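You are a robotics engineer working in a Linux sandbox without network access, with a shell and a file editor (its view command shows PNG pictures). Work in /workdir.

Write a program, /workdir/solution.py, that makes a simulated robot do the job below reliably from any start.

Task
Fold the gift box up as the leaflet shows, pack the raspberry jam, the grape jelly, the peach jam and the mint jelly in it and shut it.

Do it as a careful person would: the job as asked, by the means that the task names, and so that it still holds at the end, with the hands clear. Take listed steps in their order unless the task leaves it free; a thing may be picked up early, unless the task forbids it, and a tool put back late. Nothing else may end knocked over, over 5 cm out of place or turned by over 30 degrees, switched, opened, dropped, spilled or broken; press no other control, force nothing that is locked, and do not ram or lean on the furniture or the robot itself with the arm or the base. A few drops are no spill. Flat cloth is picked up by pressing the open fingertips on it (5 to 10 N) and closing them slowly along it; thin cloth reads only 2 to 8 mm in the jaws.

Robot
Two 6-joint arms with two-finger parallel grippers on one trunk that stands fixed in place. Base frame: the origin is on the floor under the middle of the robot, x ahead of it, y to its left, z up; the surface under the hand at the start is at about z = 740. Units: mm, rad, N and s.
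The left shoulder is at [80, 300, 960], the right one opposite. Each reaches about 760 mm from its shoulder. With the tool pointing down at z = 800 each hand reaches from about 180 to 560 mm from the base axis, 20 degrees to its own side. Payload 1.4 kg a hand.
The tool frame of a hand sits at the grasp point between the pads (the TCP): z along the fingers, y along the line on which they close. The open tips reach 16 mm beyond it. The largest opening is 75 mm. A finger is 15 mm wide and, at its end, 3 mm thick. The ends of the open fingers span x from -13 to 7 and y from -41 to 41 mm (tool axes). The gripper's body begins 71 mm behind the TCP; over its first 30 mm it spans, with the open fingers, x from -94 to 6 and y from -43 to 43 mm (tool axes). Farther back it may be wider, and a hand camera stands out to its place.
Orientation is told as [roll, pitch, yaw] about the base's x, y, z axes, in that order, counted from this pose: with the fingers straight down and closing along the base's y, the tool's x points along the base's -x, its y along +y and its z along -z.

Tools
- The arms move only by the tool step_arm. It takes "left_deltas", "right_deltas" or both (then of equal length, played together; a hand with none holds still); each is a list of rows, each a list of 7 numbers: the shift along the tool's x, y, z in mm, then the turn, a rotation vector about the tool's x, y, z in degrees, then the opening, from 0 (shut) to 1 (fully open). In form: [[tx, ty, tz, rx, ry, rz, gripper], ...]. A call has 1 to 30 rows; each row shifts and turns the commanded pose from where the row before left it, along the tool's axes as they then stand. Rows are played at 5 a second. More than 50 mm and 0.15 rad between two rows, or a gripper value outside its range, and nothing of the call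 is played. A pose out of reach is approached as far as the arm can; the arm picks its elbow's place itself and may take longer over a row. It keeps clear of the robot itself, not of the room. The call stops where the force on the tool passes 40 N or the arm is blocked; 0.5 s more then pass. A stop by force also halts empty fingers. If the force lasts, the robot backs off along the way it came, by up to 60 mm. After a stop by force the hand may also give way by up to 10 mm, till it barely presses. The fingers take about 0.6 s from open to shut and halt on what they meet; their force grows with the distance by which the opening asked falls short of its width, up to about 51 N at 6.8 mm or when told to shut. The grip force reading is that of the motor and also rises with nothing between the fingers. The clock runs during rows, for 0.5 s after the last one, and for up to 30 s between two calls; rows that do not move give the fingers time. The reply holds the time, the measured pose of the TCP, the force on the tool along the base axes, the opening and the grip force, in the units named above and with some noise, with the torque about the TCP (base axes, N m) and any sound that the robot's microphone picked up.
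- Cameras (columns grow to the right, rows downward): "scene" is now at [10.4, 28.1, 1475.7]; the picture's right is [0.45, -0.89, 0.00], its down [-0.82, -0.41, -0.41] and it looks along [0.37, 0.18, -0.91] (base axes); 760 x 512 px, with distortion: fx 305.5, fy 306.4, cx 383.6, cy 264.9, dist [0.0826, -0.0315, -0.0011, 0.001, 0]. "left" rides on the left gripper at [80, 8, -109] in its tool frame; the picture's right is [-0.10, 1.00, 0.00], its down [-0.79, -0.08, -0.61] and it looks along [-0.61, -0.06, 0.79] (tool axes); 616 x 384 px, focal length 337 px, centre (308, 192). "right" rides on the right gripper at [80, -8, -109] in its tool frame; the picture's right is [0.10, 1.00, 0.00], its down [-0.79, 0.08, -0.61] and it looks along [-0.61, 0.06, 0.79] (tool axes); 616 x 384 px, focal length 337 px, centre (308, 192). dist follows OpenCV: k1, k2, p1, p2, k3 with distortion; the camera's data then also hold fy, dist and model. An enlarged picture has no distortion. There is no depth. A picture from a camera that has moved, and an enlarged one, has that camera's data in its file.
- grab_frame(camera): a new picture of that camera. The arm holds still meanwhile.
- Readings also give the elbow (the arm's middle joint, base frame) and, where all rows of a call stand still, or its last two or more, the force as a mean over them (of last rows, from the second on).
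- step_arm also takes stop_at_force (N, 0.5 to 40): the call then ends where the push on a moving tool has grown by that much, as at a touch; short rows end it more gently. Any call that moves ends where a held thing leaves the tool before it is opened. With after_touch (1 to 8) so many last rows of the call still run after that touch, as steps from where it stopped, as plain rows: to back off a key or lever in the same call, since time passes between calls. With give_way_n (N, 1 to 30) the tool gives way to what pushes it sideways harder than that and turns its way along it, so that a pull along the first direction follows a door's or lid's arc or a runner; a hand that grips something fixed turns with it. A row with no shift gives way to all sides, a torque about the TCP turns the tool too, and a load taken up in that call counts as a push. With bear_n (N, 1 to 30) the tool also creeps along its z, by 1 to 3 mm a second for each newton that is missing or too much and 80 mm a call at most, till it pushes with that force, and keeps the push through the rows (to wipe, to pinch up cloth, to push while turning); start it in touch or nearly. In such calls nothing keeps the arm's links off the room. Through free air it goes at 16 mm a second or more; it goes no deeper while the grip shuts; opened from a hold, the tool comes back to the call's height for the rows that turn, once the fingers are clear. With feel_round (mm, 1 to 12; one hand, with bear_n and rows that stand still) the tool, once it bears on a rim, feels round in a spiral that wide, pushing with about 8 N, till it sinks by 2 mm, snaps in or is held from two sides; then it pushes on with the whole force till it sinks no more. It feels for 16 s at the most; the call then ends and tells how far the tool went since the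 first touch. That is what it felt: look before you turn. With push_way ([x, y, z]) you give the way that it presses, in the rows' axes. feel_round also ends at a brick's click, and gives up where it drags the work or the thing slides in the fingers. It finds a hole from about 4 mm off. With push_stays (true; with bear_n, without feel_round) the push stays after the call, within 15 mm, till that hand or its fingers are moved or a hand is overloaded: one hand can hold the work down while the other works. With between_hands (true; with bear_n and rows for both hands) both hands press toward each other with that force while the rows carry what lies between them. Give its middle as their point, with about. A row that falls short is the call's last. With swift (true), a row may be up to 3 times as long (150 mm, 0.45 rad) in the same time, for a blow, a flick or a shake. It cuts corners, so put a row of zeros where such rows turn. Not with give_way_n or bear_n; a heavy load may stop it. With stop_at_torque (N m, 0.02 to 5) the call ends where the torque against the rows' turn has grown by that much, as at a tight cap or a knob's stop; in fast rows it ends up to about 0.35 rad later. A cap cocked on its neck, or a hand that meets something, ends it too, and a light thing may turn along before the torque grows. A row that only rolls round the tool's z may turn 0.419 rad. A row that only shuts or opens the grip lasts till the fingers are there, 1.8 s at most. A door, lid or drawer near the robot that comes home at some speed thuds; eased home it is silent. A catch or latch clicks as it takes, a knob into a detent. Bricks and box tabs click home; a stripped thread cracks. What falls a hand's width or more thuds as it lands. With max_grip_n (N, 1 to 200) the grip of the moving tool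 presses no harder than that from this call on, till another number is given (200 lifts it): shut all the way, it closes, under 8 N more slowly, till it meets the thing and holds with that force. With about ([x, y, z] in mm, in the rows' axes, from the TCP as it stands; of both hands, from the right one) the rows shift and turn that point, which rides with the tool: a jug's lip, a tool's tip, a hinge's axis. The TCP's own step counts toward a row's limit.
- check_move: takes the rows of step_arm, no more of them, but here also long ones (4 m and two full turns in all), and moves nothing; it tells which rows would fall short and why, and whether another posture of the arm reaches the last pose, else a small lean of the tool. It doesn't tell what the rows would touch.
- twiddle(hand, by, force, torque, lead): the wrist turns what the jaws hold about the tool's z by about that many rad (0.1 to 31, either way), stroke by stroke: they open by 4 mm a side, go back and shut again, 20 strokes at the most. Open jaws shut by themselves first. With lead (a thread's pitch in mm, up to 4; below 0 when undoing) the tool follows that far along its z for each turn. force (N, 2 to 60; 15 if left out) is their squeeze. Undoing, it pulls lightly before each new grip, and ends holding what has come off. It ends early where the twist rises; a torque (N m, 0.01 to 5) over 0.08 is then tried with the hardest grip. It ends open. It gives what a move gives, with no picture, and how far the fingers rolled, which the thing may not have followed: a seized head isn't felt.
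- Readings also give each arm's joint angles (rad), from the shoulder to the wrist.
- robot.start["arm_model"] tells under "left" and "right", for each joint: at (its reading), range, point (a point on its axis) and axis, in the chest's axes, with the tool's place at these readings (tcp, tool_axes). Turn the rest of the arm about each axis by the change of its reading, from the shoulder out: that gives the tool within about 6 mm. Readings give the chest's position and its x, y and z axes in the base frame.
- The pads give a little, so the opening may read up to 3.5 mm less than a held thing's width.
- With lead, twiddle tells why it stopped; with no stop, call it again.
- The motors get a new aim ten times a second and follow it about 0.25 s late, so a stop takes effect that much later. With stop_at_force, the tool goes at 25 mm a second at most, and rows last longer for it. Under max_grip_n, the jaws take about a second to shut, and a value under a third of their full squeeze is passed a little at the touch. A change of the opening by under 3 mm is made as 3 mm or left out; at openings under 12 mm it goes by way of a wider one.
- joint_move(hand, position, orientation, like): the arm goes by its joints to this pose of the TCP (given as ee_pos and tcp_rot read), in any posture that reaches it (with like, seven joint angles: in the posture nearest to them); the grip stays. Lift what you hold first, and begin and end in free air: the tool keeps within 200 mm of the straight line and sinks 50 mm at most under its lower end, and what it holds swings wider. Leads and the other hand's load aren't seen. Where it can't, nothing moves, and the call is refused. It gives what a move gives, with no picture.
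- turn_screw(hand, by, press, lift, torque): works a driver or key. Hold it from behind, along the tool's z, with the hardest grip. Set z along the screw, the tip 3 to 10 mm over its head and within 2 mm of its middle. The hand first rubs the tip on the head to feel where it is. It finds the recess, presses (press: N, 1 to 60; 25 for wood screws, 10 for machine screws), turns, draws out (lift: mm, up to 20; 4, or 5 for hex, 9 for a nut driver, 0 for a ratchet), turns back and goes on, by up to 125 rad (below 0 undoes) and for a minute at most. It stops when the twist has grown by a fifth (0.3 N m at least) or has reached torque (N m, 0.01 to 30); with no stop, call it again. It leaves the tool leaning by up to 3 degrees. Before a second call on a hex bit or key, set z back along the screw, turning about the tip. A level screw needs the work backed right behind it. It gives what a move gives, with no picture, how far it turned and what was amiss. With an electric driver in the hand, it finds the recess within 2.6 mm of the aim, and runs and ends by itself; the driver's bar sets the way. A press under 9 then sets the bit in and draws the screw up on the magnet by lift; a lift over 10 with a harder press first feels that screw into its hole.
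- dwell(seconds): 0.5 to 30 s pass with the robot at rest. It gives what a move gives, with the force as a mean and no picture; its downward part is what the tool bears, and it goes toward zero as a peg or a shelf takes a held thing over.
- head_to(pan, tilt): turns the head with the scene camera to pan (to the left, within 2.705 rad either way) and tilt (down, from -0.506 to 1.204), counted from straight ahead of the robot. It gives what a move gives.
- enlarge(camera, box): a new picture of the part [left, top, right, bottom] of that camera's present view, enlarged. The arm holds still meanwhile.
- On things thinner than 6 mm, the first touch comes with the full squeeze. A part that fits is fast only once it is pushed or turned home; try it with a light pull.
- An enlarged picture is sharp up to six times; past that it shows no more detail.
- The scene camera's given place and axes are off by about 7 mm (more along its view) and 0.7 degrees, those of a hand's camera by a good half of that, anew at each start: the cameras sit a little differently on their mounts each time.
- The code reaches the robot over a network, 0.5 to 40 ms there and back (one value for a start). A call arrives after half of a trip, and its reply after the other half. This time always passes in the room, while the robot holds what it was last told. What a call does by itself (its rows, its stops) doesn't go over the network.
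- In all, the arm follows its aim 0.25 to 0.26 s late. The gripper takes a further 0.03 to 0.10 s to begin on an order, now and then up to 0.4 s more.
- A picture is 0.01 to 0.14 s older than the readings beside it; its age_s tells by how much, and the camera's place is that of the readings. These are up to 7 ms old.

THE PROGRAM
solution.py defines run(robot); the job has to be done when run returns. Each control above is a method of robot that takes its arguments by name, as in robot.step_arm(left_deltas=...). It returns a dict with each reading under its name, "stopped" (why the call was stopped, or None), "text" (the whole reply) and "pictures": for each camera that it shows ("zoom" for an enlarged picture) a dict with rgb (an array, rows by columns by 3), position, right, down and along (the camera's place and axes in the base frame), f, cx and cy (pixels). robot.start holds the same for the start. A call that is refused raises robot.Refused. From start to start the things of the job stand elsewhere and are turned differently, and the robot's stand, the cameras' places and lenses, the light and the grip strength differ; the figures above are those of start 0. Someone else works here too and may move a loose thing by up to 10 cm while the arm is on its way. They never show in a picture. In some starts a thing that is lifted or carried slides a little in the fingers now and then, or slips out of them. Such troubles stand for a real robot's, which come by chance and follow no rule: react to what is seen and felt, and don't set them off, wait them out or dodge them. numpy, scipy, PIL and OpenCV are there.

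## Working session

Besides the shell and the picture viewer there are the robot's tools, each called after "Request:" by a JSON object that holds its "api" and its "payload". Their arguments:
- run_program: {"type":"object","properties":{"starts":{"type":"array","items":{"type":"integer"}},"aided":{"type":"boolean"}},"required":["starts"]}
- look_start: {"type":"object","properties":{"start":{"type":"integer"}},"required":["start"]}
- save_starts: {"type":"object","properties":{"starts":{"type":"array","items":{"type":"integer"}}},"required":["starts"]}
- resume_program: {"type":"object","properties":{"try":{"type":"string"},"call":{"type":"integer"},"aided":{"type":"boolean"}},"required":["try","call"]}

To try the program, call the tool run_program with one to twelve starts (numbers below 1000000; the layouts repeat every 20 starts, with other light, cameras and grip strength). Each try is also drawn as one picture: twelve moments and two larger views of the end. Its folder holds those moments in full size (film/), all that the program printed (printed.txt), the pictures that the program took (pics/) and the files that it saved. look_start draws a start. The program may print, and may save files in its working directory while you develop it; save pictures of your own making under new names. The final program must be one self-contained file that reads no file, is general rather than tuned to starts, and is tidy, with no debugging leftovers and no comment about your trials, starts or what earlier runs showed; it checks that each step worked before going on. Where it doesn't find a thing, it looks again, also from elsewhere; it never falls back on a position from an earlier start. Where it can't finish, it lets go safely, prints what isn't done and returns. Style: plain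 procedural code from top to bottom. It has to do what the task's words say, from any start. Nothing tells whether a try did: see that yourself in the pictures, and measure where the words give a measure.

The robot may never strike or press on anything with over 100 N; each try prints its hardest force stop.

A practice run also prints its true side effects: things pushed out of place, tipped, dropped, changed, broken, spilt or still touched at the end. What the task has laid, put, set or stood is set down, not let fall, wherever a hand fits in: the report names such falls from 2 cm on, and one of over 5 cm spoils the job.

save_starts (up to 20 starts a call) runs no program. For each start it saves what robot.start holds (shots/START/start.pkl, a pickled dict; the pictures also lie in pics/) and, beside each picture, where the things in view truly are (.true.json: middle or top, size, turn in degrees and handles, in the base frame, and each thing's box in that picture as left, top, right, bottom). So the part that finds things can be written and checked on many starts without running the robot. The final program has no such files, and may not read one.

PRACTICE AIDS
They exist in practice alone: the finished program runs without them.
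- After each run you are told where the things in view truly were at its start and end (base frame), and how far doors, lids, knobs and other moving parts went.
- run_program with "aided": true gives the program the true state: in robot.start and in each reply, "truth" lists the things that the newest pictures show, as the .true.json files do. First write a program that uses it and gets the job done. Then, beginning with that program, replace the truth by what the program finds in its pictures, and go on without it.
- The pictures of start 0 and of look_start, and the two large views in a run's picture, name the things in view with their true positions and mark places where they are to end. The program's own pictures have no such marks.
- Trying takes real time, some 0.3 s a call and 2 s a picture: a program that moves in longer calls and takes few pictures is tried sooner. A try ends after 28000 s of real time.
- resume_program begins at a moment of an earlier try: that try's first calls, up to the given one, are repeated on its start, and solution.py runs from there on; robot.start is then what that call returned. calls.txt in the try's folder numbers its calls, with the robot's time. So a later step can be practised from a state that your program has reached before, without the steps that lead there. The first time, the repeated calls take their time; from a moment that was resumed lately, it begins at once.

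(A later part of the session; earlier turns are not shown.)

```bash
cd /workdir; cat dev/c_3fold.py
```

```text
# ---------------------------------------------------------------- folding the walls

STANDING_POSE = flat_pose(400, 0, 0)


def pad_end(finger, gap, x=0.0):
    """The end of the pad of the finger on the tool's +y (1) or -y (-1) side."""
    return np.array([x, finger * gap / 2, TIP_Z])


def round_crease(name, angle, reach, off, y):
    """A point so far from the front or back wall's crease and so far off its outer face, with the wall at that angle."""
    way = np.sign(PANELS[name].point[0])
    return carry(panel_frames({name: angle})[name], [way * (41.5 + reach), y, -off])


def follow(hand, stations, most=20.0, pace=12.0):
    """Push through stations, asking at each for as much more as the hand trails, till the force has grown by the most."""
    before = felt(hand)
    for station in stations:
        station.bias = trail(hand)
        go(hand, station, pace=pace)
        st(hand, " f", station.point)
        if np.linalg.norm(felt(other(hand))) > 30: st(other(hand), " holder")  # dev
        if np.linalg.norm(felt(hand) - before) > most:
            log("FOLLOW ENDED")
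            return


def press_down(hand, frame, force, gap=FULL_GAP, point=TIP):
    """From above, set the fingertips on the card and press it to the table."""
    go(hand, to(raised(frame, 7), gap), to(raised(frame, -2), pace=4))
    go(hand, to(frame, push=[0, 0, -force], point=point))
    st(hand, "press")


def lift_off(hand, height=90):
    here = tool_now(hand, True)
    go(hand, here, to(raised(here, 15), pace=10), raised(here, height))


def flat_goal():
    """Where the blank is to be folded: straight ahead, about as far as it lies now, and short of the leaflet."""
    foot = S.leaflet[np.abs(S.leaflet[:, 1]) < 140, 0].min(initial=1000)
    return flat_pose(max(min(np.clip(S.box[0, 3], 325, 340), foot - 265), 300), 0, 0)


def drag_blank(goal):
    """Press the blank with the fingertips of both hands and slide it."""
    def drag_grip(hand):
        side = SIDE[hand]
        grips = [at(tool_axes(-25 * side), (x, y * side, CARD)) for x, y in ((20, 140), (75, 125), (-5, 175), (-5, 232))]
        return max(grips, key=lambda grip: min(0.25, *(reach(hand, raised(move @ grip, height))[1] for height in (0, 55)
                                                       for move in (np.eye(4), goal @ inverse(S.box)))))

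    grips = {hand: drag_grip(hand) for hand in HANDS}
    fly({hand: raised(grips[hand], 50) for hand in HANDS}, 30)
    both(lambda hand: [raised(grips[hand], 7), to(raised(grips[hand], -2), pace=4), to(grips[hand], push=[0, 0, -7])])
    for hand in HANDS: st(hand, "drag")  # dev
    ends = {hand: goal @ inverse(S.box) @ grips[hand] for hand in HANDS}
    both(lambda hand: [to(ends[hand], push=[0, 0, -7])], pace=12)
    for _ in range(3):
        both(lambda hand: [to(raised(ends[hand], tool_now(hand)[2, 3] - ends[hand][2, 3]), bias=trail(hand))])
        for hand in HANDS: st(hand, "drag+")  # dev
    S.box = goal
    for hand in HANDS: st(hand, "dragged")  # dev
    here = {hand: tool_now(hand, True) for hand in HANDS}
    both(lambda hand: [here[hand], to(raised(here[hand], 15), pace=8), raised(here[hand], 60)])


def astride(hand, tilt, gap, x=-36.0, z=CARD, force=0, share=1.0, asked=None, lean=10):
    """A station with one fingertip on the floor just behind the front crease and the other toward the wall's edge."""
    side = SIDE[hand]
    frame = at(rot_y(tilt) @ tool_axes(-90 * side, -lean * side), (x, 108 * side, z), pad_end(side, gap, 6))
    return to(frame, gap if asked is None else asked, [0, 0, -force], pad_end(side * share, gap, 6))


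def gap_over_wall(angle, tilt, x):
    """The gap at which the outer finger of a hand astride the front wall holds it at that angle."""
    point = round_crease("front", angle, 64.7, 0, 0) - [x, 0, CARD]
    return -point @ rot_y(tilt)[:, 0]


def prise_front_wall(steps):
    """Both hands pinch the front wall from its edge to the floor and tilt, which lifts the edge."""
    both(lambda hand: [astride(hand, -2, FULL_GAP, z=12), astride(hand, -2, FULL_GAP, z=8)], max_grip_n=200)
    both(lambda hand: [astride(hand, -2, FULL_GAP, z=0)], pace=4)
    both(lambda hand: [astride(hand, -2, FULL_GAP, force=18, share=0.4)])
    width = gap_over_wall(S.angles.get("front", 0), -2, -36)
    both(lambda hand: [astride(hand, -2, width, force=18, share=0.4, asked=0)], max_grip_n=12)
    held = {hand: gap_now(hand) for hand in HANDS}
    for hand in HANDS: st(hand, "grip", pad_end(SIDE[hand], held[hand], 6))  # dev
    if min(held.values()) < width - 8:
        raise Trouble("a finger missed the front wall's edge")
    for tilt, squeeze in steps:
        for hand in HANDS:
            S.arms[hand].gap = held[hand] - squeeze
        both(lambda hand: [astride(hand, tilt, held[hand] - squeeze + 3, -36 - 0.3 * (squeeze - 3), force=18,
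                                   asked=held[hand] - squeeze)], 12, 4, max_grip_n=200)
        st("left", "tilt %d" % tilt, pad_end(1, gap_now("left"), 6))


def fold_front_wall():
    """Prise the front wall up, take it astride hand over hand, and turn it well past upright, since it springs back."""
    def station(hand, angle, tilt):
        return astride(hand, tilt, gap_over_wall(angle, tilt, -31), -31, force=14, lean=10 + 0.45 * tilt)

    fly({hand: astride(hand, -2, FULL_GAP, z=60).frame for hand in HANDS}, FULL_GAP)
    snap("astride", (60, 60), (-60, 0))
    if S.angles.get("front", 0) < 4:
        prise_front_wall([(8, 3.2), (17, 3.2)])
        wait(1)
        both(lambda hand: [astride(hand, 10, gap_now(hand), force=14, asked=gap_now(hand) - 1),
                           astride(hand, 10, 70, force=14, asked=FULL_GAP), astride(hand, 10, FULL_GAP, z=10)], 12, 4)
    tilt = 0
    if S.angles.get("front", 0) < 45:
        tilt = 38
        prise_front_wall([(8, 3.2), (16, 3.2), (28, 6.3), (tilt, 6.3)])
    for hand, angle, end_tilt in (("right", 68, 15), ("left", 75, 0)):
        if tilt:
            go(hand, astride(hand, tilt, 65, -38, force=8, asked=FULL_GAP), astride(hand, tilt, FULL_GAP, z=8))
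        go(hand, astride(hand, 0, FULL_GAP, z=8), astride(hand, 0, FULL_GAP, -31, force=14))
        go(hand, *[station(hand, angle * share, end_tilt * (2 * share - 1)) for share in (0.5, 0.75, 1)], max_grip_n=200)
        st(hand, "deep", pad_end(SIDE[hand], gap_now(hand), 6))
    for angle, tilt in ((85, 8), (100, 16), (115, 28), (130, 40), (142, 50)):
        both(lambda hand: [station(hand, angle, tilt)], 12, 4)
        for hand in HANDS: st(hand, "over", pad_end(SIDE[hand], gap_now(hand), 6))  # dev
    wait(4)
    both(lambda hand: [station(hand, angle, tilt) for angle, tilt in ((125, 38), (100, 18), (70, 0))]
         + [astride(hand, 0, 45, -28, 10), astride(hand, 0, 45, -28, 90)], 20, 5)
    S.angles["front"] = 80


def grip_front_wall(hand, y, lean=0):
    """Take the standing front wall by its faces."""
    angle = S.angles["front"]
    axes = rot_y(angle - 90) @ tool_axes(-90 * SIDE[hand], -lean * SIDE[hand])
    grip = at(axes, round_crease("front", angle, 30, -CARD / 2, y), (0, 0, 0))
    fly({hand: backed(grip, 75)}, 30)
    go(hand, to(grip, pace=15), to(gap=0), max_grip_n=200)
    st(hand, "grip")
    return grip


def tipped(grip, hand, tilt):
    """The grip with the box tipped about that hand's end, which lifts the other end."""
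    edge = np.array([0, 150 * SIDE[hand], 0])
    return S.box @ pose(place=edge) @ pose(rot_x(-tilt * SIDE[hand])) @ pose(place=-edge) @ inverse(S.box) @ grip


def leave_front_wall(hand, grip):
    go(hand, to(grip, pace=8), to(gap=30), backed(grip, 70), max_grip_n=200)


def hold_floor(hand, y):
    axes = tool_axes(0, 0, 28)
    fly({hand: at(axes, (-5, y, 90))}, FULL_GAP)
    press_down(hand, at(axes, (10, y, CARD)), 14)


def back_station(angle, lean, y):
    """The shut fingertips behind the tuck flap, with back wall, lid and flap raised as one."""
    lean_x, length = np.interp(angle, [75, 130], [15, -15]), np.interp(angle, [100, 135], [165, 135])
    return to(at(tool_axes(0, lean, lean_x), round_crease("back", angle, length, 2, y)))


def fold_back_wall():
    """The left hand tips the blank so that the right one gets under it, and then holds it down."""
    hand, holder = "right", "left"
    if S.angles.get("back", 0) < 25:
        axes = tool_axes(0, 52, 26)
        fly({hand: at(axes, (205, -135, 60))}, 0)
        grip = grip_front_wall(holder, 50)
        go(holder, to(tipped(grip, holder, 8), pace=6))
        go(hand, at(axes, (207, -130, 5)), to(at(axes, (207, -82, 4)), pace=10))
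        st(hand, "under")
        leave_front_wall(holder, grip)
        hold_floor(holder, -10)
        follow(hand, [back_station(*step) for step in ((12, 68, -82), (22, 80, -80), (35, 82, -74), (50, 82, -72), (62, 80, -72),
                                                       (70, 77, -72))], pace=15)
        snap("up")
        go(hand, back_station(50, 82, -72), back_station(30, 82, -72))
        lift_off(holder)
        S.angles["back"] = 35
    else:
        angle = min(S.angles["back"] - 10, 40)
        fly({hand: back_station(angle, 82, -170).frame}, 0)
        go(hand, back_station(angle, 82, -72))
    hold = at(tool_axes(), (10, 234, CARD))
    fly({holder: raised(hold, 90)}, 40)
    press_down(holder, hold, 22, 40)
    follow(hand, [back_station(*step) for step in ((45, 82, -72), (60, 80, -70), (74, 75, -70), (90, 62, -60), (105, 52, -50),
                                                   (120, 50, -45), (132, 50, -45), (142, 50, -45), (142, 50, -45))], pace=15)
    snap("over")
    wait(4)
    go(hand, *[back_station(*step) for step in ((125, 50, -45), (105, 52, -50), (85, 60, -60), (64, 60, -80), (64, 60, -200))],
       pace=18)
    lift_off(holder)
    S.angles["back"] = 78


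def slide_box(goal):
    hand = "left" if S.box[1, 3] > 0 else "right"
    grip = goal @ inverse(S.box) @ grip_front_wall(hand, 30 * SIDE[hand])
    go(hand, to(grip, pace=15))
    S.box = goal
    leave_front_wall(hand, grip)


# The fingertips' way round an ear's crease: the ear's angle, lean toward the middle, lean toward the lid, distance off the card.
EAR_PATHS = {
    "front": [(-25, 40, 10, 6), (0, 40, 10, 6), (30, 40, 10, 6), (60, 40, 10, 5), (90, 42, 10, 2), (115, 45, 10, 3),
              (135, 45, 10, 5), (150, 45, 10, 5), (150, 45, 10, 5)],
    "back": [(-25, 52, 5, 6), (0, 52, 5, 6), (30, 50, 10, 6), (60, 48, 25, 4), (90, 45, 35, 2), (115, 42, 35, 2),
             (135, 40, 35, 2), (150, 40, 35, 2), (150, 40, 35, 2)]}


def ear_station(hand, wall, angle, lean_y, lean_x, off):
    side, name = SIDE[hand], hand + " " + wall + " ear"
    frame = panel_frames({**S.angles, name: angle})[name]
    spot = carry(frame, [np.sign(PANELS[wall].point[0]) * 63.5, side * 148, -off])
    return to(at(tool_axes(0, -side * lean_y, lean_x), spot), 0)


def open_ears(hand):
    return [wall for wall in ("front", "back") if S.angles.get(hand + " " + wall + " ear", 0) < 60]


def fold_ears(hand):
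    hold_floor(other(hand), 0)
    for wall in open_ears(hand):
        stations = [ear_station(hand, wall, *step) for step in EAR_PATHS[wall]]
        fly({hand: backed(stations[0].frame, 100)}, 0)
        go(hand, stations[0])
        snap("ear", (70, 70), (0, 120 * SIDE[hand]))
        follow(hand, stations[1:])
        wait(3)
        go(hand, *[station.frame for station in stations[-3:2:-1]], pace=15)
        go(hand, backed(stations[3].frame, 130))
        S.angles[hand + " " + wall + " ear"] = 85
    lift_off(other(hand))


# The inner fingertip's way over a side wall: x, y, z, lean toward the middle, lean toward the lid, gap.
ROLL_PATH = [(0, 236, 30, 52, 10, 0), (0, 220, 67, 60, 10, 0), (0, 192, 96, 62, 15, 0), (0, 155, 115, 58, 20, 0),
             (0, 122, 119, 50, 30, 66), (10, 92, 111, 38, 35, 68), (12, 74, 92, 28, 35, 68), (12, 68, 70, 18, 35, 64),
             (12, 70, 55, 15, 35, 59), (12, 75, 41, 12, 35, 53), (12, 84, 27, 8, 35, 43), (12, 93, 18, 3, 35, 33)]


def roll_station(hand, x, y, z, lean_y, lean_x, gap):
    side = SIDE[hand]
    point = pad_end(-side, gap)
    return to(at(tool_axes(0, -side * lean_y, lean_x), (x, side * y, z), point), gap, point=point)


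def pinch_side_wall(hand):
    """Pinch the rolled wall and draw its inner half down, so that the tab enters the slot in the floor."""
    def pinch(z):
        return to(roll_station(hand, 10, 114, z, 0, 35, 10).frame, 0)

    go(hand, roll_station(hand, 10, 98, 32, 0, 35, 26), roll_station(hand, 10, 106, 34, 0, 35, 18))
    go(hand, pinch(34), max_grip_n=25)
    go(hand, pinch(18), pace=4)
    st(hand, "drag")
    go(hand, tool_now(hand, True), to(gap=30), max_grip_n=200)
    go(hand, backed(S.arms[hand].aim, 90))


def press_rim(hand):
    """Press on top of a rolled wall till its tab clicks home."""
    spot = at(tool_axes(-90 * SIDE[hand]), (0, 117 * SIDE[hand], 68))
    fly({hand: raised(spot, 45)}, 24)
    go(hand, raised(spot, 9), to(spot, pace=4))
    for force in (14, 20, 25):
        go(hand, to(spot, push=[0, 0, -force]))
        st(hand, "rim")
        if "click" in S.heard:
            break
    lift_off(hand, 50)


def roll_side(hand):
    """The other hand tips the box by its front wall; this one lifts the side flap and rolls it over the ears."""
    side, holder = SIDE[hand], other(hand)
    axes = tool_axes(0, -side * 52, 10)
    fly({hand: at(axes, (0, side * 285, 60))}, 0)
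    grip = grip_front_wall(holder, -side * 40, 15)
    go(holder, to(tipped(grip, holder, 6), pace=6))
    go(hand, at(axes, (0, side * 280, 5)), to(at(axes, (0, side * 240, 4)), pace=10))
    snap("under", (60, 90), (0, side * 160))
    go(holder, to(grip, pace=6))
    grip = S.box @ panel_frames({"front": 90 - S.angles["front"]})["front"] @ inverse(S.box) @ grip
    go(holder, to(grip, pace=6), to(grip, push=[0, 0, -6], point=(0, 0, 0)))
    st(holder, "hold")
    follow(hand, [roll_station(hand, *step) for step in ROLL_PATH], most=30)
    pinch_side_wall(hand)
    leave_front_wall(holder, grip)
    S.angles.update({"front": 90, hand + " outer": 90, hand + " top": 83, hand + " inner": 97})


def lock_back_wall():
    """Push the back wall upright, which takes its ears all the way into the side walls."""
    hand, holder = "right", "left"
    grip = grip_front_wall(holder, 30, 20)
    go(holder, to(grip, push=[0, 0, -6], point=(0, 0, 0)))
    behind = S.angles["back"] - 14
    fly({hand: back_station(behind, 60, -200).frame}, 0)
    go(hand, back_station(behind, 60, -80))
    snap("behind", (50, 50), (40, 0))
    follow(hand, [back_station(angle, 60, -60) for angle in (70, 78, 84, 88) if angle > behind])
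    go(hand, back_station(78, 60, -60), back_station(70, 60, -80), back_station(70, 60, -200))
    leave_front_wall(holder, grip)
    S.angles["back"] = 90
```

```bash
cd /workdir; cat dev/c_5lid.py dev/c_7main.py dev/d_dev.py
```

```text
# ---------------------------------------------------------------- the lid

def flap_station(axes, name, angle, spot, lid=0, slack=0):
    """The front fingertip on a spot of one of the lid's flaps, and the other finger behind the lid."""
    frames = panel_frames({"back": 90, "lid": lid, name: angle})
    tip = carry(frames[name], [*spot, 0])
    depth = carry(inverse(frames["lid"]), tip)[2] / abs(frames["lid"][:3, 2] @ axes[:, 1])
    gap = min(depth + slack, FULL_GAP)
    point = pad_end(-np.sign(axes[0, 1]), gap, 3)
    return to(at(axes, tip, point), gap, point=point)


def tuck_station(hand, tuck, slack, reach, lid, tilt=0):
    side = SIDE[hand]
    axes = rot_y(-tilt) @ tool_axes(-90 * side, -30 * side)
    return flap_station(axes, "tuck", tuck, (185.8 + reach, 10 * side), lid, slack)


def wing_station(hand, wing, slack):
    side = SIDE[hand]
    return flap_station(tool_axes(-90 * side, -62 * side), hand + " wing", wing, (149, side * 154), 0, slack)


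def tuck_grip(hand, y, lean, tuck=0, lid=0, pitch=None, gap=CARD):
    """The pose that has the back fingertip on the tuck flap, with the fingers along the flap unless a pitch is given."""
    side = SIDE[hand]
    spot = carry(panel_frames({"back": 90, "lid": lid, "tuck": tuck})["tuck"], [185.8 + 39, y * side, 0])
    axes = rot_y(-(lid + tuck if pitch is None else pitch)) @ tool_axes(-90 * side, -lean * side)
    return at(axes, spot, pad_end(side, gap))


def hold_tuck(hand, y, lean):
    """Pinch the upright tuck flap and press the box to the table by it."""
    grip = tuck_grip(hand, y, lean)
    fly({hand: backed(grip, 40)}, 60)
    go(hand, to(grip, pace=15), to(gap=0), max_grip_n=200)
    go(hand, to(grip, push=[0, 0, -10]))
    st(hand, "tuck held")


def fold_wing(hand):
    """With the box held by the other hand, sweep a wing forward and squeeze it toward the lid."""
    holder = other(hand)
    hold_tuck(holder, 20, 28)
    first = wing_station(hand, -22, FULL_GAP).frame
    fly({hand: backed(first, 45)}, FULL_GAP)
    go(hand, first)
    snap("wing", (60, 70), (20, 120 * SIDE[hand]))
    steps = [(angle, FULL_GAP) for angle in (5, 35, 65, 95)] + [(118, 20), (125, 2), (140, 0), (150, 0), (157, 0)]
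    follow(hand, [wing_station(hand, *step) for step in steps])
    wait(3)
    last = wing_station(hand, 85, FULL_GAP)
    go(hand, wing_station(hand, 135, 0), wing_station(hand, 115, 15), last, pace=15)
    go(hand, backed(last.frame, 50))
    S.angles[hand + " wing"] = 92
    grip = tool_now(holder, True)
    go(holder, grip, to(gap=50), backed(grip, 45))


def fold_tuck():
    """Bend the tuck flap forward in a pinch, and then on with the back fingertip."""
    hand, y, lean = "left", -55, 40

    def station(tuck, pitch, gap, push=None):
        return to(tuck_grip(hand, y, lean, tuck, 3, pitch, gap), gap, push, pad_end(SIDE[hand], gap))

    hold_tuck(hand, y, lean)
    snap("tuck", (60, 60), (20, 60))
    for tuck in (20, 40, 58, 72):
        go(hand, to(tuck_grip(hand, y, lean, tuck, 3), push=[1.5, 0, -8]), pace=12)
        st(hand, "rot")
    for step in ((76, 74, 13), (86, 70, 18), (96, 66, 24), (106, 64, 30), (116, 64, 36)):
        go(hand, station(*step, [2.5, 0, -8]), pace=8)
        st(hand, "on", pad_end(SIDE[hand], step[2]))
    wait(2)
    go(hand, station(95, 64, 36), station(75, 64, 36), station(58, 60, 36), pace=12)
    go(hand, backed(station(58, 60, 36).frame, 45))
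    S.angles["tuck"] = 60


def lid_station(hand, lid, tilt, gap, force):
    """The back fingertip on the lid."""
    side = SIDE[hand]
    point = pad_end(side, gap, 3)
    spot = carry(panel_frames({"back": 90, "lid": lid})["lid"], [106.2 + 58, 10 * side, 0])
    return to(at(rot_y(-tilt) @ tool_axes(-90 * side, -30 * side), spot, point), gap, [-0.15 * force, 0, -force], point)


def lead_tuck_in(hand):
    """Squeeze the tuck flap toward the lid and bring both down, so that the flap goes in behind the front wall."""
    start = max(S.angles.get("lid", 0), 2)
    first = tuck_station(hand, S.angles["tuck"] - 10, FULL_GAP, 46, start, 0.55 * start)
    fly({hand: backed(first.frame, 40)}, FULL_GAP)
    go(hand, first)
    snap("lid", (60, 60), (0, -80))
    follow(hand, [tuck_station(hand, *step, start + 2, 0.55 * start)
                  for step in ((75, FULL_GAP, 46), (98, FULL_GAP, 44), (114, 12, 41), (120, 0, 38 - start / 6))], most=30)
    follow(hand, [tuck_station(hand, 120, 0, 38 - lid / 6, lid, 0.55 * lid) for lid in (12, 16, 22, 30, 38, 45, 51, 57, 62)
                  if lid > start + 4], most=30)


def shut_lid():
    hand, lid = "left", S.angles.get("lid", 0)
    if lid < 52:
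        lead_tuck_in(hand)
        steps = [(67, 24, 30, 6), (73, 11, 31, 7), (79, 0, 33, 8)]
    else:
        first = lid_station(hand, lid - 10, -8, 38, 0).frame
        fly({hand: raised(first, 40)}, 38)
        go(hand, first)
        steps = [(angle, -8, 38, 8) for angle in (67, 73, 79) if angle > lid]
    for step in steps + [(85, -8, 38, 10), (90, -10, 40, 14)]:
        go(hand, lid_station(hand, *step), pace=8)
        st(hand, "home", pad_end(SIDE[hand], step[2], 3))
    wait(3)
    lift_off(hand)
    S.angles.update(lid=90, tuck=90)


# ---------------------------------------------------------------- the job

def achieve(what, done, action, check, tries=3):
    """Act and look at the result till it is as it should be."""
    for attempt in range(tries + 1):
        if done():
            return
        if attempt == tries:
            raise Trouble("couldn't " + what)
        log("=====", what, attempt)
        try:
            action()
            park(*HANDS)
        except Trouble as reason:
            log("TROUBLE", str(reason)[:120])
            let_go()
        check()
        save_state(what.replace(" ", "_") + str(attempt))


def placed(goal, distance, angle):
    return max(apart(S.box, goal) / np.array([distance, angle])) < 1


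def within(name, low, high):
    return low < S.angles.get(name, 0) < high


def centre_box():
    achieve("slide the box into reach", lambda: placed(STANDING_POSE, 13, 4), lambda: slide_box(STANDING_POSE), look)


def make_room():
    calibrate(VIEWS[:5])
    goal = flat_goal()

    def clear_table():
        for name in jars_in_the_way(goal):
            park(other("left" if S.jars[name][1] > 0 else "right"))
            stand_aside(name, goal)

    find_jars()
    achieve("stand the jars aside", lambda: not jars_in_the_way(goal), clear_table, find_jars, 4)
    find_blank()
    achieve("slide the blank into reach", lambda: placed(goal, 18, 4.5), lambda: drag_blank(goal), find_blank, 4)
    calibrate(VIEWS)
    save_state("cal")


def raise_walls():
    achieve("raise the front wall", lambda: within("front", 62, 105), fold_front_wall, lambda: look("front"), 4)
    goal = flat_goal()
    achieve("slide the blank straight", lambda: placed(goal, 18, 4), lambda: slide_box(goal), look)
    achieve("raise the back wall", lambda: within("back", 62, 105), fold_back_wall, lambda: look("back"))


def turn_ears_in():
    for hand in HANDS[::-1]:
        centre_box()
        achieve("turn the " + hand + " ears in", lambda: not open_ears(hand), lambda: fold_ears(hand),
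                lambda: look(hand + " front ear", hand + " back ear"))


def lock_side(hand):
    parts = [hand + " outer", hand + " top", hand + " inner"]

    def stands():
        return within(parts[0], 80, 100)

    def roll_and_press():
        if not stands():
            centre_box()
            roll_side(hand)
            look(*parts)
        if stands():
            press_rim(hand)

    S.heard = ""
    achieve("lock the " + hand + " side wall", lambda: stands() and "click" in S.heard, roll_and_press, lambda: look(*parts), 4)


def roll_sides():
    for hand in HANDS[::-1]:
        lock_side(hand)
    centre_box()
    achieve("set the back wall upright", lambda: within("back", 85, 95), lock_back_wall, lambda: look("back"))


def pack_jars():
    def check():
        look()
        see_packed()
        find_jars()

    def pack(name):
        if name not in S.jars:
            raise Trouble("the " + name + " isn't to be seen")
        pack_jar(name)

    find_jars()
    for name in FLAVOURS:
        centre_box()
        achieve("pack the " + name, lambda: name in S.packed, lambda: pack(name), check, 4)


def bend_flaps():
    for hand in HANDS:
        centre_box()
        achieve("bend the " + hand + " wing", lambda: within(hand + " wing", 82, 110), lambda: fold_wing(hand),
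                lambda: look(hand + " wing"))
    centre_box()
    achieve("bend the tuck flap", lambda: within("tuck", 40, 110), fold_tuck, lambda: look("tuck"))


def shut_box():
    centre_box()
    achieve("shut the lid", lambda: within("lid", 85, 100), shut_lid, lambda: look("lid", "tuck"))


STEPS = [("find the box and the jars", survey), ("make room to work", make_room), ("raise the front and back walls", raise_walls),
         ("turn the ears in", turn_ears_in), ("roll the side walls over", roll_sides), ("pack the jars", pack_jars),
         ("bend the lid's flaps", bend_flaps), ("shut the lid", shut_box)]


def work_through(steps):
    for index, (_, step) in enumerate(steps):
        try:
            step()
        except (Trouble, S.robot.Refused) as reason:
            let_go()
            print("Stopped:", reason)
            print("Not done:", "; ".join(name for name, _ in steps[index:]))
            return
    print("The box is folded, packed and shut.")


import pickle, time, os
np.set_printoptions(precision=1, suppress=True, linewidth=200)
def log(*a):
    s = "%6.1f " % S.reply["t"] + " ".join(("%.1f" % x if isinstance(x, float) else str(x)) for x in a)
    with open("log.txt", "a") as f: f.write(s + "\n")
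class Counted:
    def __init__(s, robot, n=0): s._r = robot; s.n = n; s.start = robot.start; s.Refused = robot.Refused
    def __getattr__(s, k):
        f = getattr(s._r, k)
        def g(*a, **kw):
            s.n += 1; return f(*a, **kw)
        return g
def save_state(name):
    d = {k: v for k, v in vars(S).items() if k not in ("robot",)}; d["calls"] = S.robot.n
    pickle.dump(d, open(name + ".pkl", "wb"))
    log("SAVED", name, "call", S.robot.n)
def load_state(robot, path):
    vars(S).update(pickle.load(open("/workdir/runs/" + path + ".pkl", "rb"))); S.robot = Counted(robot, S.calls)
    if not hasattr(S, "jars"): S.jars = {}
    for a in S.arms.values(): a.load = getattr(a, "load", None)
def reuse(robot, path):
    """take an earlier calibration of the same start"""
    begin(Counted(robot)); old = pickle.load(open("/workdir/runs/" + path + ".pkl", "rb"))
    for k in ("box", "scene_error", "wide"): setattr(S, k, old[k])
    for h in HANDS:
        for k in ("fit", "eye"): setattr(S.arms[h], k, getattr(old["arms"][h], k))
        take_stock(h)
    S.robot.head_to(pan=0.0, tilt=1.12); S.angles = {}
def short(n):
    n = n.replace("gift box ", "").replace("wall top", "top").replace(" wall", "").replace("lid wing", "wing").replace(" flap", "")
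    return n
def abbr(n): return "".join(w[0].upper() for w in n.split()) if " " in n else n
def truth_angles(): return {short(x["name"]): x["now"] for x in S.reply.get("truth", []) if "now" in x}
def tr(tag=""):
    b = [x for x in S.reply.get("truth", []) if x["name"] == "gift box"]
    log(tag, "TRUTH", (b[0]["centre"], b[0]["yaw"], b[0]["tilt"]) if b else "", ang())
SEEN = {}
def ang(*names):
    return " ".join("%s=%.0f" % (abbr(k), v) for k, v in sorted(truth_angles().items()) if k in names or not names and abs(v - SEEN.get(k, 0)) > 1.4 and SEEN.update({k: v}) is None)
def heard():
    s = [l for l in S.reply["text"].split("\n") if not l.startswith(("t:", "left_", "right_", "chest", "head", "left joints", "right joints", "stop"))]
    return " | ".join(x[:80] for x in s if x.strip())
def v3(v): return ','.join('%d' % round(x) for x in v)
def st(h, tag="", point=TIP):
    B = inverse(S.box); now = where(h, point); aim = carry(B @ S.arms[h].aim, point)
    log(tag, h[0], v3(now), "e", v3(aim - now), "F", v3(felt(h)), "g%.0f" % gap_now(h), ang(), heard())
def snap(tag="", r=(170, 260), c=(40, 0)):
    scene_picture(carry(S.box, [[c[0] + x, c[1] + y, 30] for x in (-r[0], r[0]) for y in (-r[1], r[1])])); tr(tag)
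def cs(a): return np.cos(np.radians(a)), np.sin(np.radians(a))
def sync(tag=""):
    """box pose and angles from the truth"""
    snap(tag); t = {x["name"]: x for x in S.reply["truth"]}; S.angles.update(truth_angles())
    if "gift box" not in t: return log("no box in truth")
    b = t["gift box"]
    yaws = [b["yaw"] + 90 if b["yaw"] < 0 else b["yaw"] - 90]
    for n in ("gift box front wall", "gift box back wall"):
        if n in t: yaws.append(np.degrees(np.arctan(-t[n]["axis"][0] / t[n]["axis"][1])))
    S.box = flat_pose(b["centre"][0], b["centre"][1], np.mean(yaws))
def true_jars():
    for x in S.reply["truth"]:
        if x["name"][-3:] in ("jam", "lly") and x["name"][0] in S.jars: S.jars[x["name"][0]] = tuple(x["centre"][:2])
def jars_now():
    log([(x["name"][:5], v3(carry(inverse(S.box), x["centre"]))) for x in S.reply["truth"] if x["name"][-3:] in ("jam", "lly")])
VERBOSE = False

def log_look(picture, guess, names):
    A = truth_angles(); b = [x for x in S.reply.get("truth", []) if x["name"] == "gift box"]
    box = flat_pose(*b[0]["centre"][:2], (b[0]["yaw"] + 180) % 180 - 90) if b else S.box
    pickle.dump(dict(picture=picture, guess=guess, names=names, box=box, angles=dict(S.angles), seen=A), open("look_%04d.pkl" % S.robot.n, "wb"))
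    log("LOOK", v3([*S.box[:2, 3], yaw_of(S.box)]), "true", v3([*box[:2, 3], yaw_of(box)]), " ".join("%s=%.0f%s" % (abbr(k), v, "(%.0f)" % A[k] if k in A else "") for k, v in S.angles.items()
        if k in names or v and k in ("floor", "front", "back", "lid", "tuck") or k in A and abs(A[k] - v) > 8))
```

```bash
cd /workdir; cat dev/b_vision.py dev/b_wthings.py
```

```text
# ---------------------------------------------------------------- cameras

# The left half of the flat blank's outline, from the thumb notch round to the tuck flap.
HALF_OUTLINE = [
    (-95.8, 0), (-96.6, 4), (-98.8, 7.4), (-102.2, 9.7), (-106.2, 10.5), (-106.2, 121.3), (-104.5, 121.3),
    (-104, 132.5), (-88.8, 157.5), (-48.8, 157.5), (-45, 154), (-43.3, 154), (-43.3, 189.5), (-39.5, 189.5),
    (-36.3, 258.3), (-9, 258.3), (-8, 261.3), (8, 261.3), (9, 258.3), (36.3, 258.3), (39.5, 189.5), (43.3, 189.5),
    (43.3, 154), (45, 154), (48.8, 157.5), (88.8, 157.5), (104, 132.5), (104.5, 121.3), (109, 121.3), (112.5, 131),
    (120, 143.5), (131, 156), (142.5, 168.5), (160.5, 168.5), (180, 113.3), (186.5, 113.3), (186.5, 108), (224, 108),
    (234, 105.5), (241, 99), (244.5, 90), (245, 84)]
OUTLINE = np.array(HALF_OUTLINE + [(x, -y) for x, y in HALF_OUTLINE[:0:-1]], float)
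CARD = 3.0
HEAD_TILT = 1.12
TIP_CORNERS = np.array([[6.2, 39.0, TIP_Z], [6.2, -39.0, TIP_Z]])


def along_outline(corners, step):
    """Points spread along a clockwise outline, and the outward direction at each."""
    points, normals = [], []
    for a, b in zip(corners, np.roll(corners, -1, 0)):
        count = max(1, int(np.linalg.norm(b - a) / step))
        direction = unit(b - a)
        points += [a + (k + 0.5) / count * (b - a) for k in range(count)]
        normals += [[-direction[1], direction[0]]] * count
    return np.array(points), np.array(normals)


def told_pose(picture):
    return pose(nearest_rotation(np.array([picture["right"], picture["down"], picture["along"]]).T), picture["position"])


def project(picture, camera, points):
    """Pixel coordinates (a pixel's middle is at a half) of points, for a camera at that pose."""
    local = carry(inverse(camera), points)
    depth = np.maximum(local[..., 2], 1.0)
    x, y = local[..., 0] / depth, local[..., 1] / depth
    if picture.get("dist") is not None:
        k1, k2, p1, p2, k3 = picture["dist"]
        r = np.minimum(x * x + y * y, 2.6)
        gain = 1 + r * (k1 + r * (k2 + r * k3))
        x, y = x * gain + 2 * p1 * x * y + p2 * (r + 2 * x * x), y * gain + p1 * (r + 2 * y * y) + 2 * p2 * x * y
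    return np.stack([picture["cx"] + picture["f"] * x, picture["cy"] + picture.get("fy", picture["f"]) * y], -1)


def on_level(picture, camera, pixels, height):
    """Where the rays through pixels of an undistorted picture meet a level plane."""
    pixels = np.asarray(pixels, float)
    rays = np.concatenate([(pixels - [picture["cx"], picture["cy"]]) / picture["f"], np.ones_like(pixels[..., :1])], -1)
    rays = rays @ camera[:3, :3].T
    return camera[:3, 3] + rays * (height - camera[2, 3]) / np.minimum(rays[..., 2:], -1e-3)


def sample(image, pixels, outside=0.0):
    return map_coordinates(image, [pixels[..., 1] - 0.5, pixels[..., 0] - 0.5], order=1, cval=outside)


def redness(picture):
    """Positive on card, negative on the green table, near zero on the robot and the walls."""
    rgb = picture["rgb"].astype(np.float32)
    return cv2.GaussianBlur((rgb[..., 0] - rgb[..., 1]) / (rgb.mean(2) + 10), (0, 0), 0.8)


def hand_eye(arm, fit=None):
    fit = arm.fit if fit is None else fit
    return arm.eye @ pose(turn(np.radians(fit[EYE_TURN])), fit[EYE_SHIFT])


def hand_picture(hand):
    """A new picture of a hand's camera, with the camera's true pose under "at"."""
    picture, arm = dict(note(S.robot.grab_frame(camera=hand))["pictures"][hand]), S.arms[hand]
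    if arm.eye is None:
        arm.eye = inverse(read_pose(hand)) @ told_pose(picture)
    picture["at"] = tool_now(hand) @ hand_eye(arm)
    return picture


def scene_picture(points=None):
    """A new picture of the head's camera, enlarged round the points if there are any."""
    if points is None:
        S.wide = picture = dict(note(S.robot.grab_frame(camera="scene"))["pictures"]["scene"])
    else:
        pixels = project(S.wide, S.wide["at"], points)
        size = np.array(S.wide["rgb"].shape[1::-1], float)
        half = min(max(np.ptp(pixels, axis=0) / size), 1) * size / 2
        middle = np.clip((pixels.min(0) + pixels.max(0)) / 2, half, size - half)
        corners = [int(value) for value in np.r_[middle - half, middle + half]]
        picture = dict(note(S.robot.enlarge(camera="scene", box=corners))["pictures"]["zoom"])
    picture["at"] = told_pose(picture) @ S.scene_error
    return picture


def turn_head(pan):
    """Turn the head and return the picture from there."""
    note(S.robot.head_to(pan=pan, tilt=HEAD_TILT))
    return scene_picture()


def from_above(picture, image, xs, ys, height):
    """The image redrawn on a level grid: rows along xs, columns along ys."""
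    grid = np.stack(np.meshgrid(xs, ys, [height], indexing="ij"), -1)[:, :, 0]
    pixels = (project(picture, picture["at"], grid) - 0.5).astype(np.float32)
    return cv2.remap(image, pixels[..., 0], pixels[..., 1], cv2.INTER_LINEAR)


def spot_blank(picture):
    """Rough pose of the flat blank anywhere on the table, and how well it matches (0 to 1)."""
    cell = 4.0
    xs, ys = np.arange(-150, 950, cell), np.arange(-750, 750, cell)
    view = np.clip(from_above(picture, redness(picture), xs, ys, TABLE + CARD) / 0.15, -1, 1)
    best = (-1, None)
    for yaw in np.arange(-46, 47, 2.0):
        corners = OUTLINE @ rot_z(yaw)[:2, :2].T / cell + 75
        inside = cv2.fillPoly(np.zeros((151, 151), np.uint8), [np.int32(corners[:, ::-1] * 16)], 1, shift=4)
        kernel = np.ones((9, 9), np.uint8)
        model = 2.0 * inside - cv2.dilate(inside, kernel) - 0.8 * cv2.erode(inside, kernel)
        score = cv2.matchTemplate(view, model.astype(np.float32), cv2.TM_CCORR) / np.abs(model).sum()
        row, column = np.unravel_index(score.argmax(), score.shape)
        if score.max() > best[0]:
            best = (score.max(), flat_pose(xs[row + 75], ys[column + 75], yaw))
    return best[1], best[0]


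def nudged(camera, change):
    """The camera turned about itself (300 units a radian) and shifted."""
    return pose(turn(change[:3] / 300) @ camera[:3, :3], camera[:3, 3] + change[3:])


def fit_camera(picture, camera):
    """Pose of the camera in the flat blank's frame, from a guess. Also how sure it is, and the edge points seen."""
    points, normals = along_outline(OUTLINE, 2.0)
    red = redness(picture)
    rgb = picture["rgb"].astype(np.float32)
    near = np.ones((7, 7), np.uint8)
    border = (cv2.dilate(np.uint8((red > 0.08) & (rgb[..., 1] > 1.1 * rgb[..., 2])), near)
              & cv2.dilate(np.uint8(red < -0.08), near)
              & (np.uint8(red > 0) - cv2.erode(np.uint8(red > 0), np.ones((3, 3), np.uint8))))
    pixels = np.argwhere(border)[::4, ::-1] + 0.5
    if len(pixels) < 30:
        return camera, np.zeros((6, 6)), 0
    tree, change = cKDTree(points), np.zeros(6)

    def on_blank(change):
        return on_level(picture, nudged(camera, change), pixels, 2.0)[:, :2]

    for reach in (20, 20, 14, 10, 10, 7, 5, 4, 3, 2, 2, 1, 1):
        distance, index = tree.query(on_blank(change))
        close = distance < 3 * reach + 2
        change = least_squares(
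            lambda c: np.r_[((on_blank(c) - points[index]) * normals[index]).sum(1)[close], 0.05 * c],
            change, loss="cauchy", f_scale=reach / 1.5, max_nfev=6).x
    for reach in (6, 5):
        camera = nudged(camera, change)
        facing = ((camera[:2, 3] - points) * normals).sum(1) > 0
        edge = np.c_[points, np.where(facing, 0, CARD)]
        spots = project(picture, camera, edge)
        run = project(picture, camera, edge + np.c_[normals[:, 1], -normals[:, 0], np.zeros(len(edge))]) - spots
        across = unit(np.c_[run[:, 1], -run[:, 0]] + 1e-9)
        steps = np.arange(-reach, reach + 0.01, 0.25)
        probes = spots[:, None] + steps[:, None] * across[:, None]
        colour, profile = sample(red, probes), sample(rgb[..., 1] - rgb[..., 0], probes)
        seen = (colour[:, :4].mean(1) > 0.08) & (colour[:, -4:].mean(1) < -0.08)
        low, high = profile[:, :4].mean(1, keepdims=True), profile[:, -4:].mean(1, keepdims=True)
        found = spots + across * (reach + 0.125 - 0.25 * np.clip((profile - low) / (high - low + 1e-6), 0, 1).sum(1))[:, None]
        result = least_squares(
            lambda c: np.r_[((project(picture, nudged(camera, c), edge) - found) * across).sum(1)[seen], 0.02 * c],
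            np.zeros(6), loss="cauchy", f_scale=0.5)
        change = result.x
    return nudged(camera, change), result.jac.T @ result.jac / 4, int((np.abs(result.fun[:-6]) < 1).sum())


def find_fingertips(picture, eye):
    """Pixels of the open fingers' outer corners, or None where they don't stand out."""
    found = []
    for u, v in project(picture, eye, TIP_CORNERS):
        left, top = int(u - 35), int(v - 35)
        patch = picture["rgb"][top:top + 80, left:left + 70, 1].astype(np.float32)
        patch = cv2.GaussianBlur(cv2.resize(patch, None, fx=4, fy=4, interpolation=cv2.INTER_CUBIC), (0, 0), 1.5)
        _, labels = cv2.connectedComponents(np.uint8(patch < (np.percentile(patch[-60:], 15) + np.median(patch[:40])) / 2))
        rows, columns = np.nonzero(labels == np.bincount(labels[-1], minlength=2)[1:].argmax() + 1)
        if len(rows) < 1500 or rows.min() < 8:
            return None
        found.append([left + (columns[rows < rows.min() + 8].mean() + 0.5) / 4, top + rows.min() / 4])
    return np.array(found)


# ---------------------------------------------------------------- calibration

def refit_arm(arm):
    """Fit the arm's errors to the views that its camera has had of the blank and of its own fingertips."""
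    def misses(fit):
        parts = [(fit - USUAL) / SPREAD]
        eye = hand_eye(arm, fit)
        for joints, torques, seen, weight in arm.views:
            camera = true_pose(arm, joints, fit, torques) @ eye
            parts.append(weight @ np.r_[300 * rotvec(camera[:3, :3] @ seen[:3, :3].T), camera[:3, 3] - seen[:3, 3]])
        if arm.tips:
            parts.append((project(arm.lens, eye, TIP_CORNERS) - np.median(arm.tips, axis=0)).ravel() / 0.5)
        return np.concatenate(parts)

    result = least_squares(misses, arm.fit, x_scale=SPREAD, loss="soft_l1", f_scale=2.0, max_nfev=12)
    arm.fit = result.x
    return np.linalg.norm(result.fun[24:24 + 6 * len(arm.views)].reshape(-1, 6), axis=1)


def view_blank(hand):
    """Add a view of the flat blank to the hand's calibration. Tells whether it was of use."""
    arm = S.arms[hand]
    picture = hand_picture(hand)
    camera, sureness, count = fit_camera(picture, inverse(S.box) @ picture["at"])
    tips = find_fingertips(picture, hand_eye(arm, USUAL))
    if tips is not None:
        arm.lens, arm.tips = picture, arm.tips + [tips]
    if count < 120:
        return False
    to_room = np.kron(np.eye(2), S.box[:3, :3])
    doubt = to_room @ np.linalg.inv(sureness) @ to_room.T + np.diag([0.5, 0.5, 0.5, 0.6, 0.6, 0.6]) ** 2
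    joints = read_joints(hand)
    arm.views.append((joints, weight_torques(arm, joints), S.box @ camera, np.linalg.cholesky(np.linalg.inv(doubt)).T))
    misses = refit_arm(arm)
    arm.aim = true_pose(arm, arm.joints)
    log(hand, "view", count, "misses", misses[-1], misses.max(), tips is not None)
    return True


def viewing_pose(hand, yaw, lean_x, lean_y, spot, height):
    """A pose at that height from which the hand's camera sees the spot of the box just above its fingertips."""
    side = SIDE[hand]
    axes = rot_x(side * lean_x) @ rot_y(lean_y) @ rot_z(side * yaw) @ DOWN
    ray, eye = axes @ unit([-0.45, 0, 0.89]), axes @ [80, 0, -109]
    target = carry(S.box, [spot[0], side * spot[1], 0])
    return pose(axes, target - ray * (height + eye[2]) / -ray[2] - eye)


VIEWS = [(0, 0, 0, (40, 90), 210), (-60, 0, 0, (40, 90), 160), (-100, -10, 0, (20, 130), 130),
         (-45, 15, -25, (20, 110), 130), (0, -40, 0, (0, 130), 130), (40, 0, 15, (40, 120), 130),
         (0, 0, -10, (60, 140), 110), (-80, -25, 15, (-30, 90), 130), (-20, 0, 0, (-20, -60), 150)]


def park_pose(hand):
    return pose(rot_z(-20 * SIDE[hand]) @ DOWN, [230, 450 * SIDE[hand], 960])


def park(*hands):
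    targets = {hand: park_pose(hand) for hand in hands if apart(S.arms[hand].aim, park_pose(hand))[0] > 30}
    if targets:
        fly(targets, FULL_GAP)


def blank_picture():
    return scene_picture(carry(S.box, [[x, y, 0] for x in (-125, 265) for y in (-280, 280)]))


def find_blank():
    """Find the flat blank with the head's camera. Returns the picture and that camera's pose in the blank's frame."""
    for pan in (0.0, 0.4, -0.4):
        S.box, match = spot_blank(turn_head(pan))
        picture = blank_picture()
        camera, _, count = fit_camera(picture, inverse(S.box) @ picture["at"])
        if count > 300:
            seen = picture["at"] @ inverse(camera)
            S.box = flat_pose(seen[0, 3], seen[1, 3], yaw_of(seen))
            log("blank", S.box[:2, 3], yaw_of(S.box), match, count)
            return picture, camera
    raise Trouble("the flat box isn't to be seen")


def survey():
    """Find the blank and trim the pose of the head's camera by it, since it lies on the table."""
    park(*HANDS)
    S.scene_error = np.eye(4)
    picture, camera = find_blank()
    S.scene_error = inverse(picture["at"]) @ S.box @ camera
    S.leaflet = spot_leaflet(turn_head(0.0))
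    log("leaflet", S.leaflet[S.leaflet[:, 2] < 741][[0, -1], :2].tolist() if len(S.leaflet) else None)
    find_jars()


def calibrate(views):
    """Show the flat blank to both hands' cameras. If it was moved meanwhile, those views are taken again."""
    for _ in range(3):
        before, kept = S.box, {hand: (list(arm.views), arm.fit) for hand, arm in S.arms.items()}
        for hand, arm in S.arms.items():
            for view in views:
                targets = [viewing_pose(hand, *view[:3], spot, view[4]) for spot in (view[3], (20, 190), (150, 130))]
                targets = [target for target in targets if reach(hand, target)[1] > 0 and target[0, 3] > 190]
                if targets:
                    fly({hand: targets[0]}, FULL_GAP)
                    view_blank(hand)
            park(hand)
        find_blank()
        if max(apart(before, S.box) / np.array([2, 0.5])) < 1 and all(len(arm.views) > 2 for arm in S.arms.values()):
            return
        for hand, arm in S.arms.items():
            arm.views, arm.fit = kept[hand]
            take_stock(hand)
    raise Trouble("the hands' cameras didn't get a steady view of the flat box")


# ---------------------------------------------------------------- the jars and the leaflet in pictures

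JAR_HEIGHT = 42.0
JAR_WIDTH = 43.0
# The colour of the ring on each jar's lid, as a share of its label's white.
FLAVOURS = {"raspberry jam": (0.57, 0.17, 0.15), "grape jelly": (0.28, 0.15, 0.17),
            "peach jam": (0.89, 0.58, 0.25), "mint jelly": (0.34, 0.52, 0.23)}


def circle(radius, count=24):
    angles = np.linspace(0, 2 * np.pi, count, endpoint=False)
    return np.reshape(radius, (-1, 1)) * np.c_[np.cos(angles), np.sin(angles), np.zeros(count)]


def colours_at(picture, points):
    pixels = project(picture, picture["at"], points)
    return np.stack([sample(picture["rgb"][..., k].astype(np.float32), pixels) for k in range(3)], -1)


def read_lid(picture, place):
    """The middle of a lid near this place and its ring's colour, or None: a white label in a ring in a gold rim."""
    white = np.percentile(colours_at(picture, place + circle(11)), 75, axis=0) + 1
    radii = np.arange(19.5, 10, -0.25)
    pale = colours_at(picture, place + np.array([circle(radius) for radius in radii]))[..., 2] > 0.6 * white[2]
    edge = radii[(pale[:-4] & pale[2:-2] & pale[4:]).argmax(0)]
    edge = np.where(np.abs(edge - np.median(edge)) < 2.5, edge, np.median(edge))
    ring, rim = (colours_at(picture, place + circle(edge + beyond)) / white for beyond in (1.8, 4.5))
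    golden = np.mean((rim[:, 0] > rim[:, 2] + 0.1) & (rim[:, 1] > rim[:, 2] + 0.03))
    if VERBOSE: log("lid", place[:2], "gold %.2f edge %.1f" % (golden, np.median(edge)), (100 * np.median(ring, axis=0)).round(), white)  # dev
    if golden < 0.65 or np.mean(ring[:, 2] < 0.55) < 0.8 or not 12.5 < np.median(edge) < 17.5:
        return None
    return tuple((place + 2 * circle(edge).mean(0))[:2]), np.median(ring, axis=0)


def spot_lids(picture, middle, size, height=TABLE + JAR_HEIGHT):
    """The jars that stand within a square of the table, as {flavour: (x, y)}."""
    xs, ys = (np.arange(centre - size, centre + size, 1.0) for centre in middle)
    view = from_above(picture, picture["rgb"].min(2).astype(np.float32), xs, ys, height)
    view = cv2.morphologyEx(view, cv2.MORPH_CLOSE, cv2.getStructuringElement(cv2.MORPH_ELLIPSE, (5, 5)))
    radius = np.hypot(*np.mgrid[-21:22, -21:22])
    model = np.where(radius < 21, np.clip(15.3 - radius, 0, 1) - 0.5, 0).astype(np.float32)
    score = cv2.GaussianBlur(cv2.matchTemplate(view, model, cv2.TM_CCOEFF_NORMED), (0, 0), 0.7)
    peaks = np.argwhere((score > 0.55) & (score == cv2.dilate(score, np.ones((25, 25), np.uint8))) & (view[21:-21, 21:-21] > 20))
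    lids = [lid for lid in (read_lid(picture, np.array([xs[row + 21], ys[column + 21], height])) for row, column in peaks) if lid]
    costs = np.array([[np.linalg.norm(ring - colour) for colour in FLAVOURS.values()] for _, ring in lids]).reshape(-1, 4)
    return {list(FLAVOURS)[flavour]: lids[lid][0] for lid, flavour in zip(*linear_sum_assignment(costs))}


def find_jars():
    """Look for the jars that aren't packed yet; if one is missing, also with the head turned and the hands elsewhere."""
    S.jars = {}
    for pan in (0.0, 0.45, -0.45):
        if pan:
            fly({hand: raised(park_pose(hand), 120) for hand in HANDS}, FULL_GAP)
            turn_head(pan)
        for side in (1, -1):
            picture = scene_picture([[x, side * y, TABLE + 40] for x in (170, 740) for y in (-40, 640)])
            S.jars = {**spot_lids(picture, (450, side * 330), 400), **S.jars}
        S.jars = {name: place for name, place in S.jars.items() if name not in S.packed}
        if len(S.jars) + len(S.packed) == len(FLAVOURS):
            break
    if pan:
        turn_head(0.0)
    log("jars", {name[0]: v3(place) for name, place in S.jars.items()})


def spot_leaflet(picture):
    """Points on the leaflet, which leans back on its stand behind the blank; none if it isn't seen."""
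    xs, ys = np.arange(S.box[0, 3] + 200, S.box[0, 3] + 480, 3.0), np.arange(-520, 700, 3.0)
    rgb = from_above(picture, picture["rgb"], xs, ys, TABLE + 3).astype(np.float32)
    pale = rgb.min(2) > np.maximum(0.75 * rgb.max(2), 0.62 * np.percentile(rgb.min(2), 97))
    _, labels, stats, _ = cv2.connectedComponentsWithStats(cv2.morphologyEx(np.uint8(pale), cv2.MORPH_CLOSE, np.ones((3, 3))))
    green = from_above(picture, redness(picture), xs, ys, TABLE) < -0.08
    sheet = (stats[labels, cv2.CC_STAT_AREA] > 600) & (labels > 0)
    rows = sheet.argmax(0)
    columns = np.nonzero((rows > 4) & green[rows - 4, np.arange(len(ys))])[0]
    foot, best = np.c_[xs[rows[columns]], ys[columns]], np.zeros((0, 2))
    for slope in np.arange(-0.35, 0.36, 0.02):
        offsets = foot[:, 0] - slope * foot[:, 1]
        agree = (np.abs(offsets[:, None] - offsets) < 4) & (np.abs(foot[:, 1:] - foot[:, 1]) < 430)
        if len(foot) and agree.sum(1).max() > len(best):
            best = foot[agree[agree.sum(1).argmax()]]
    if len(best) < 40:
        return np.zeros((0, 3))
    slope, offset = np.polyfit(best[:, 1], best[:, 0], 1)
    low, high = np.percentile(best[:, 1], [1, 99])
    return np.array([[offset + slope * y + 0.5 * up, y - slope * 0.5 * up, TABLE + 0.86 * up]
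                     for y in np.arange(min(low, high - 430), max(high, low + 430) + 1, 15) for up in range(0, 305, 15)])
```

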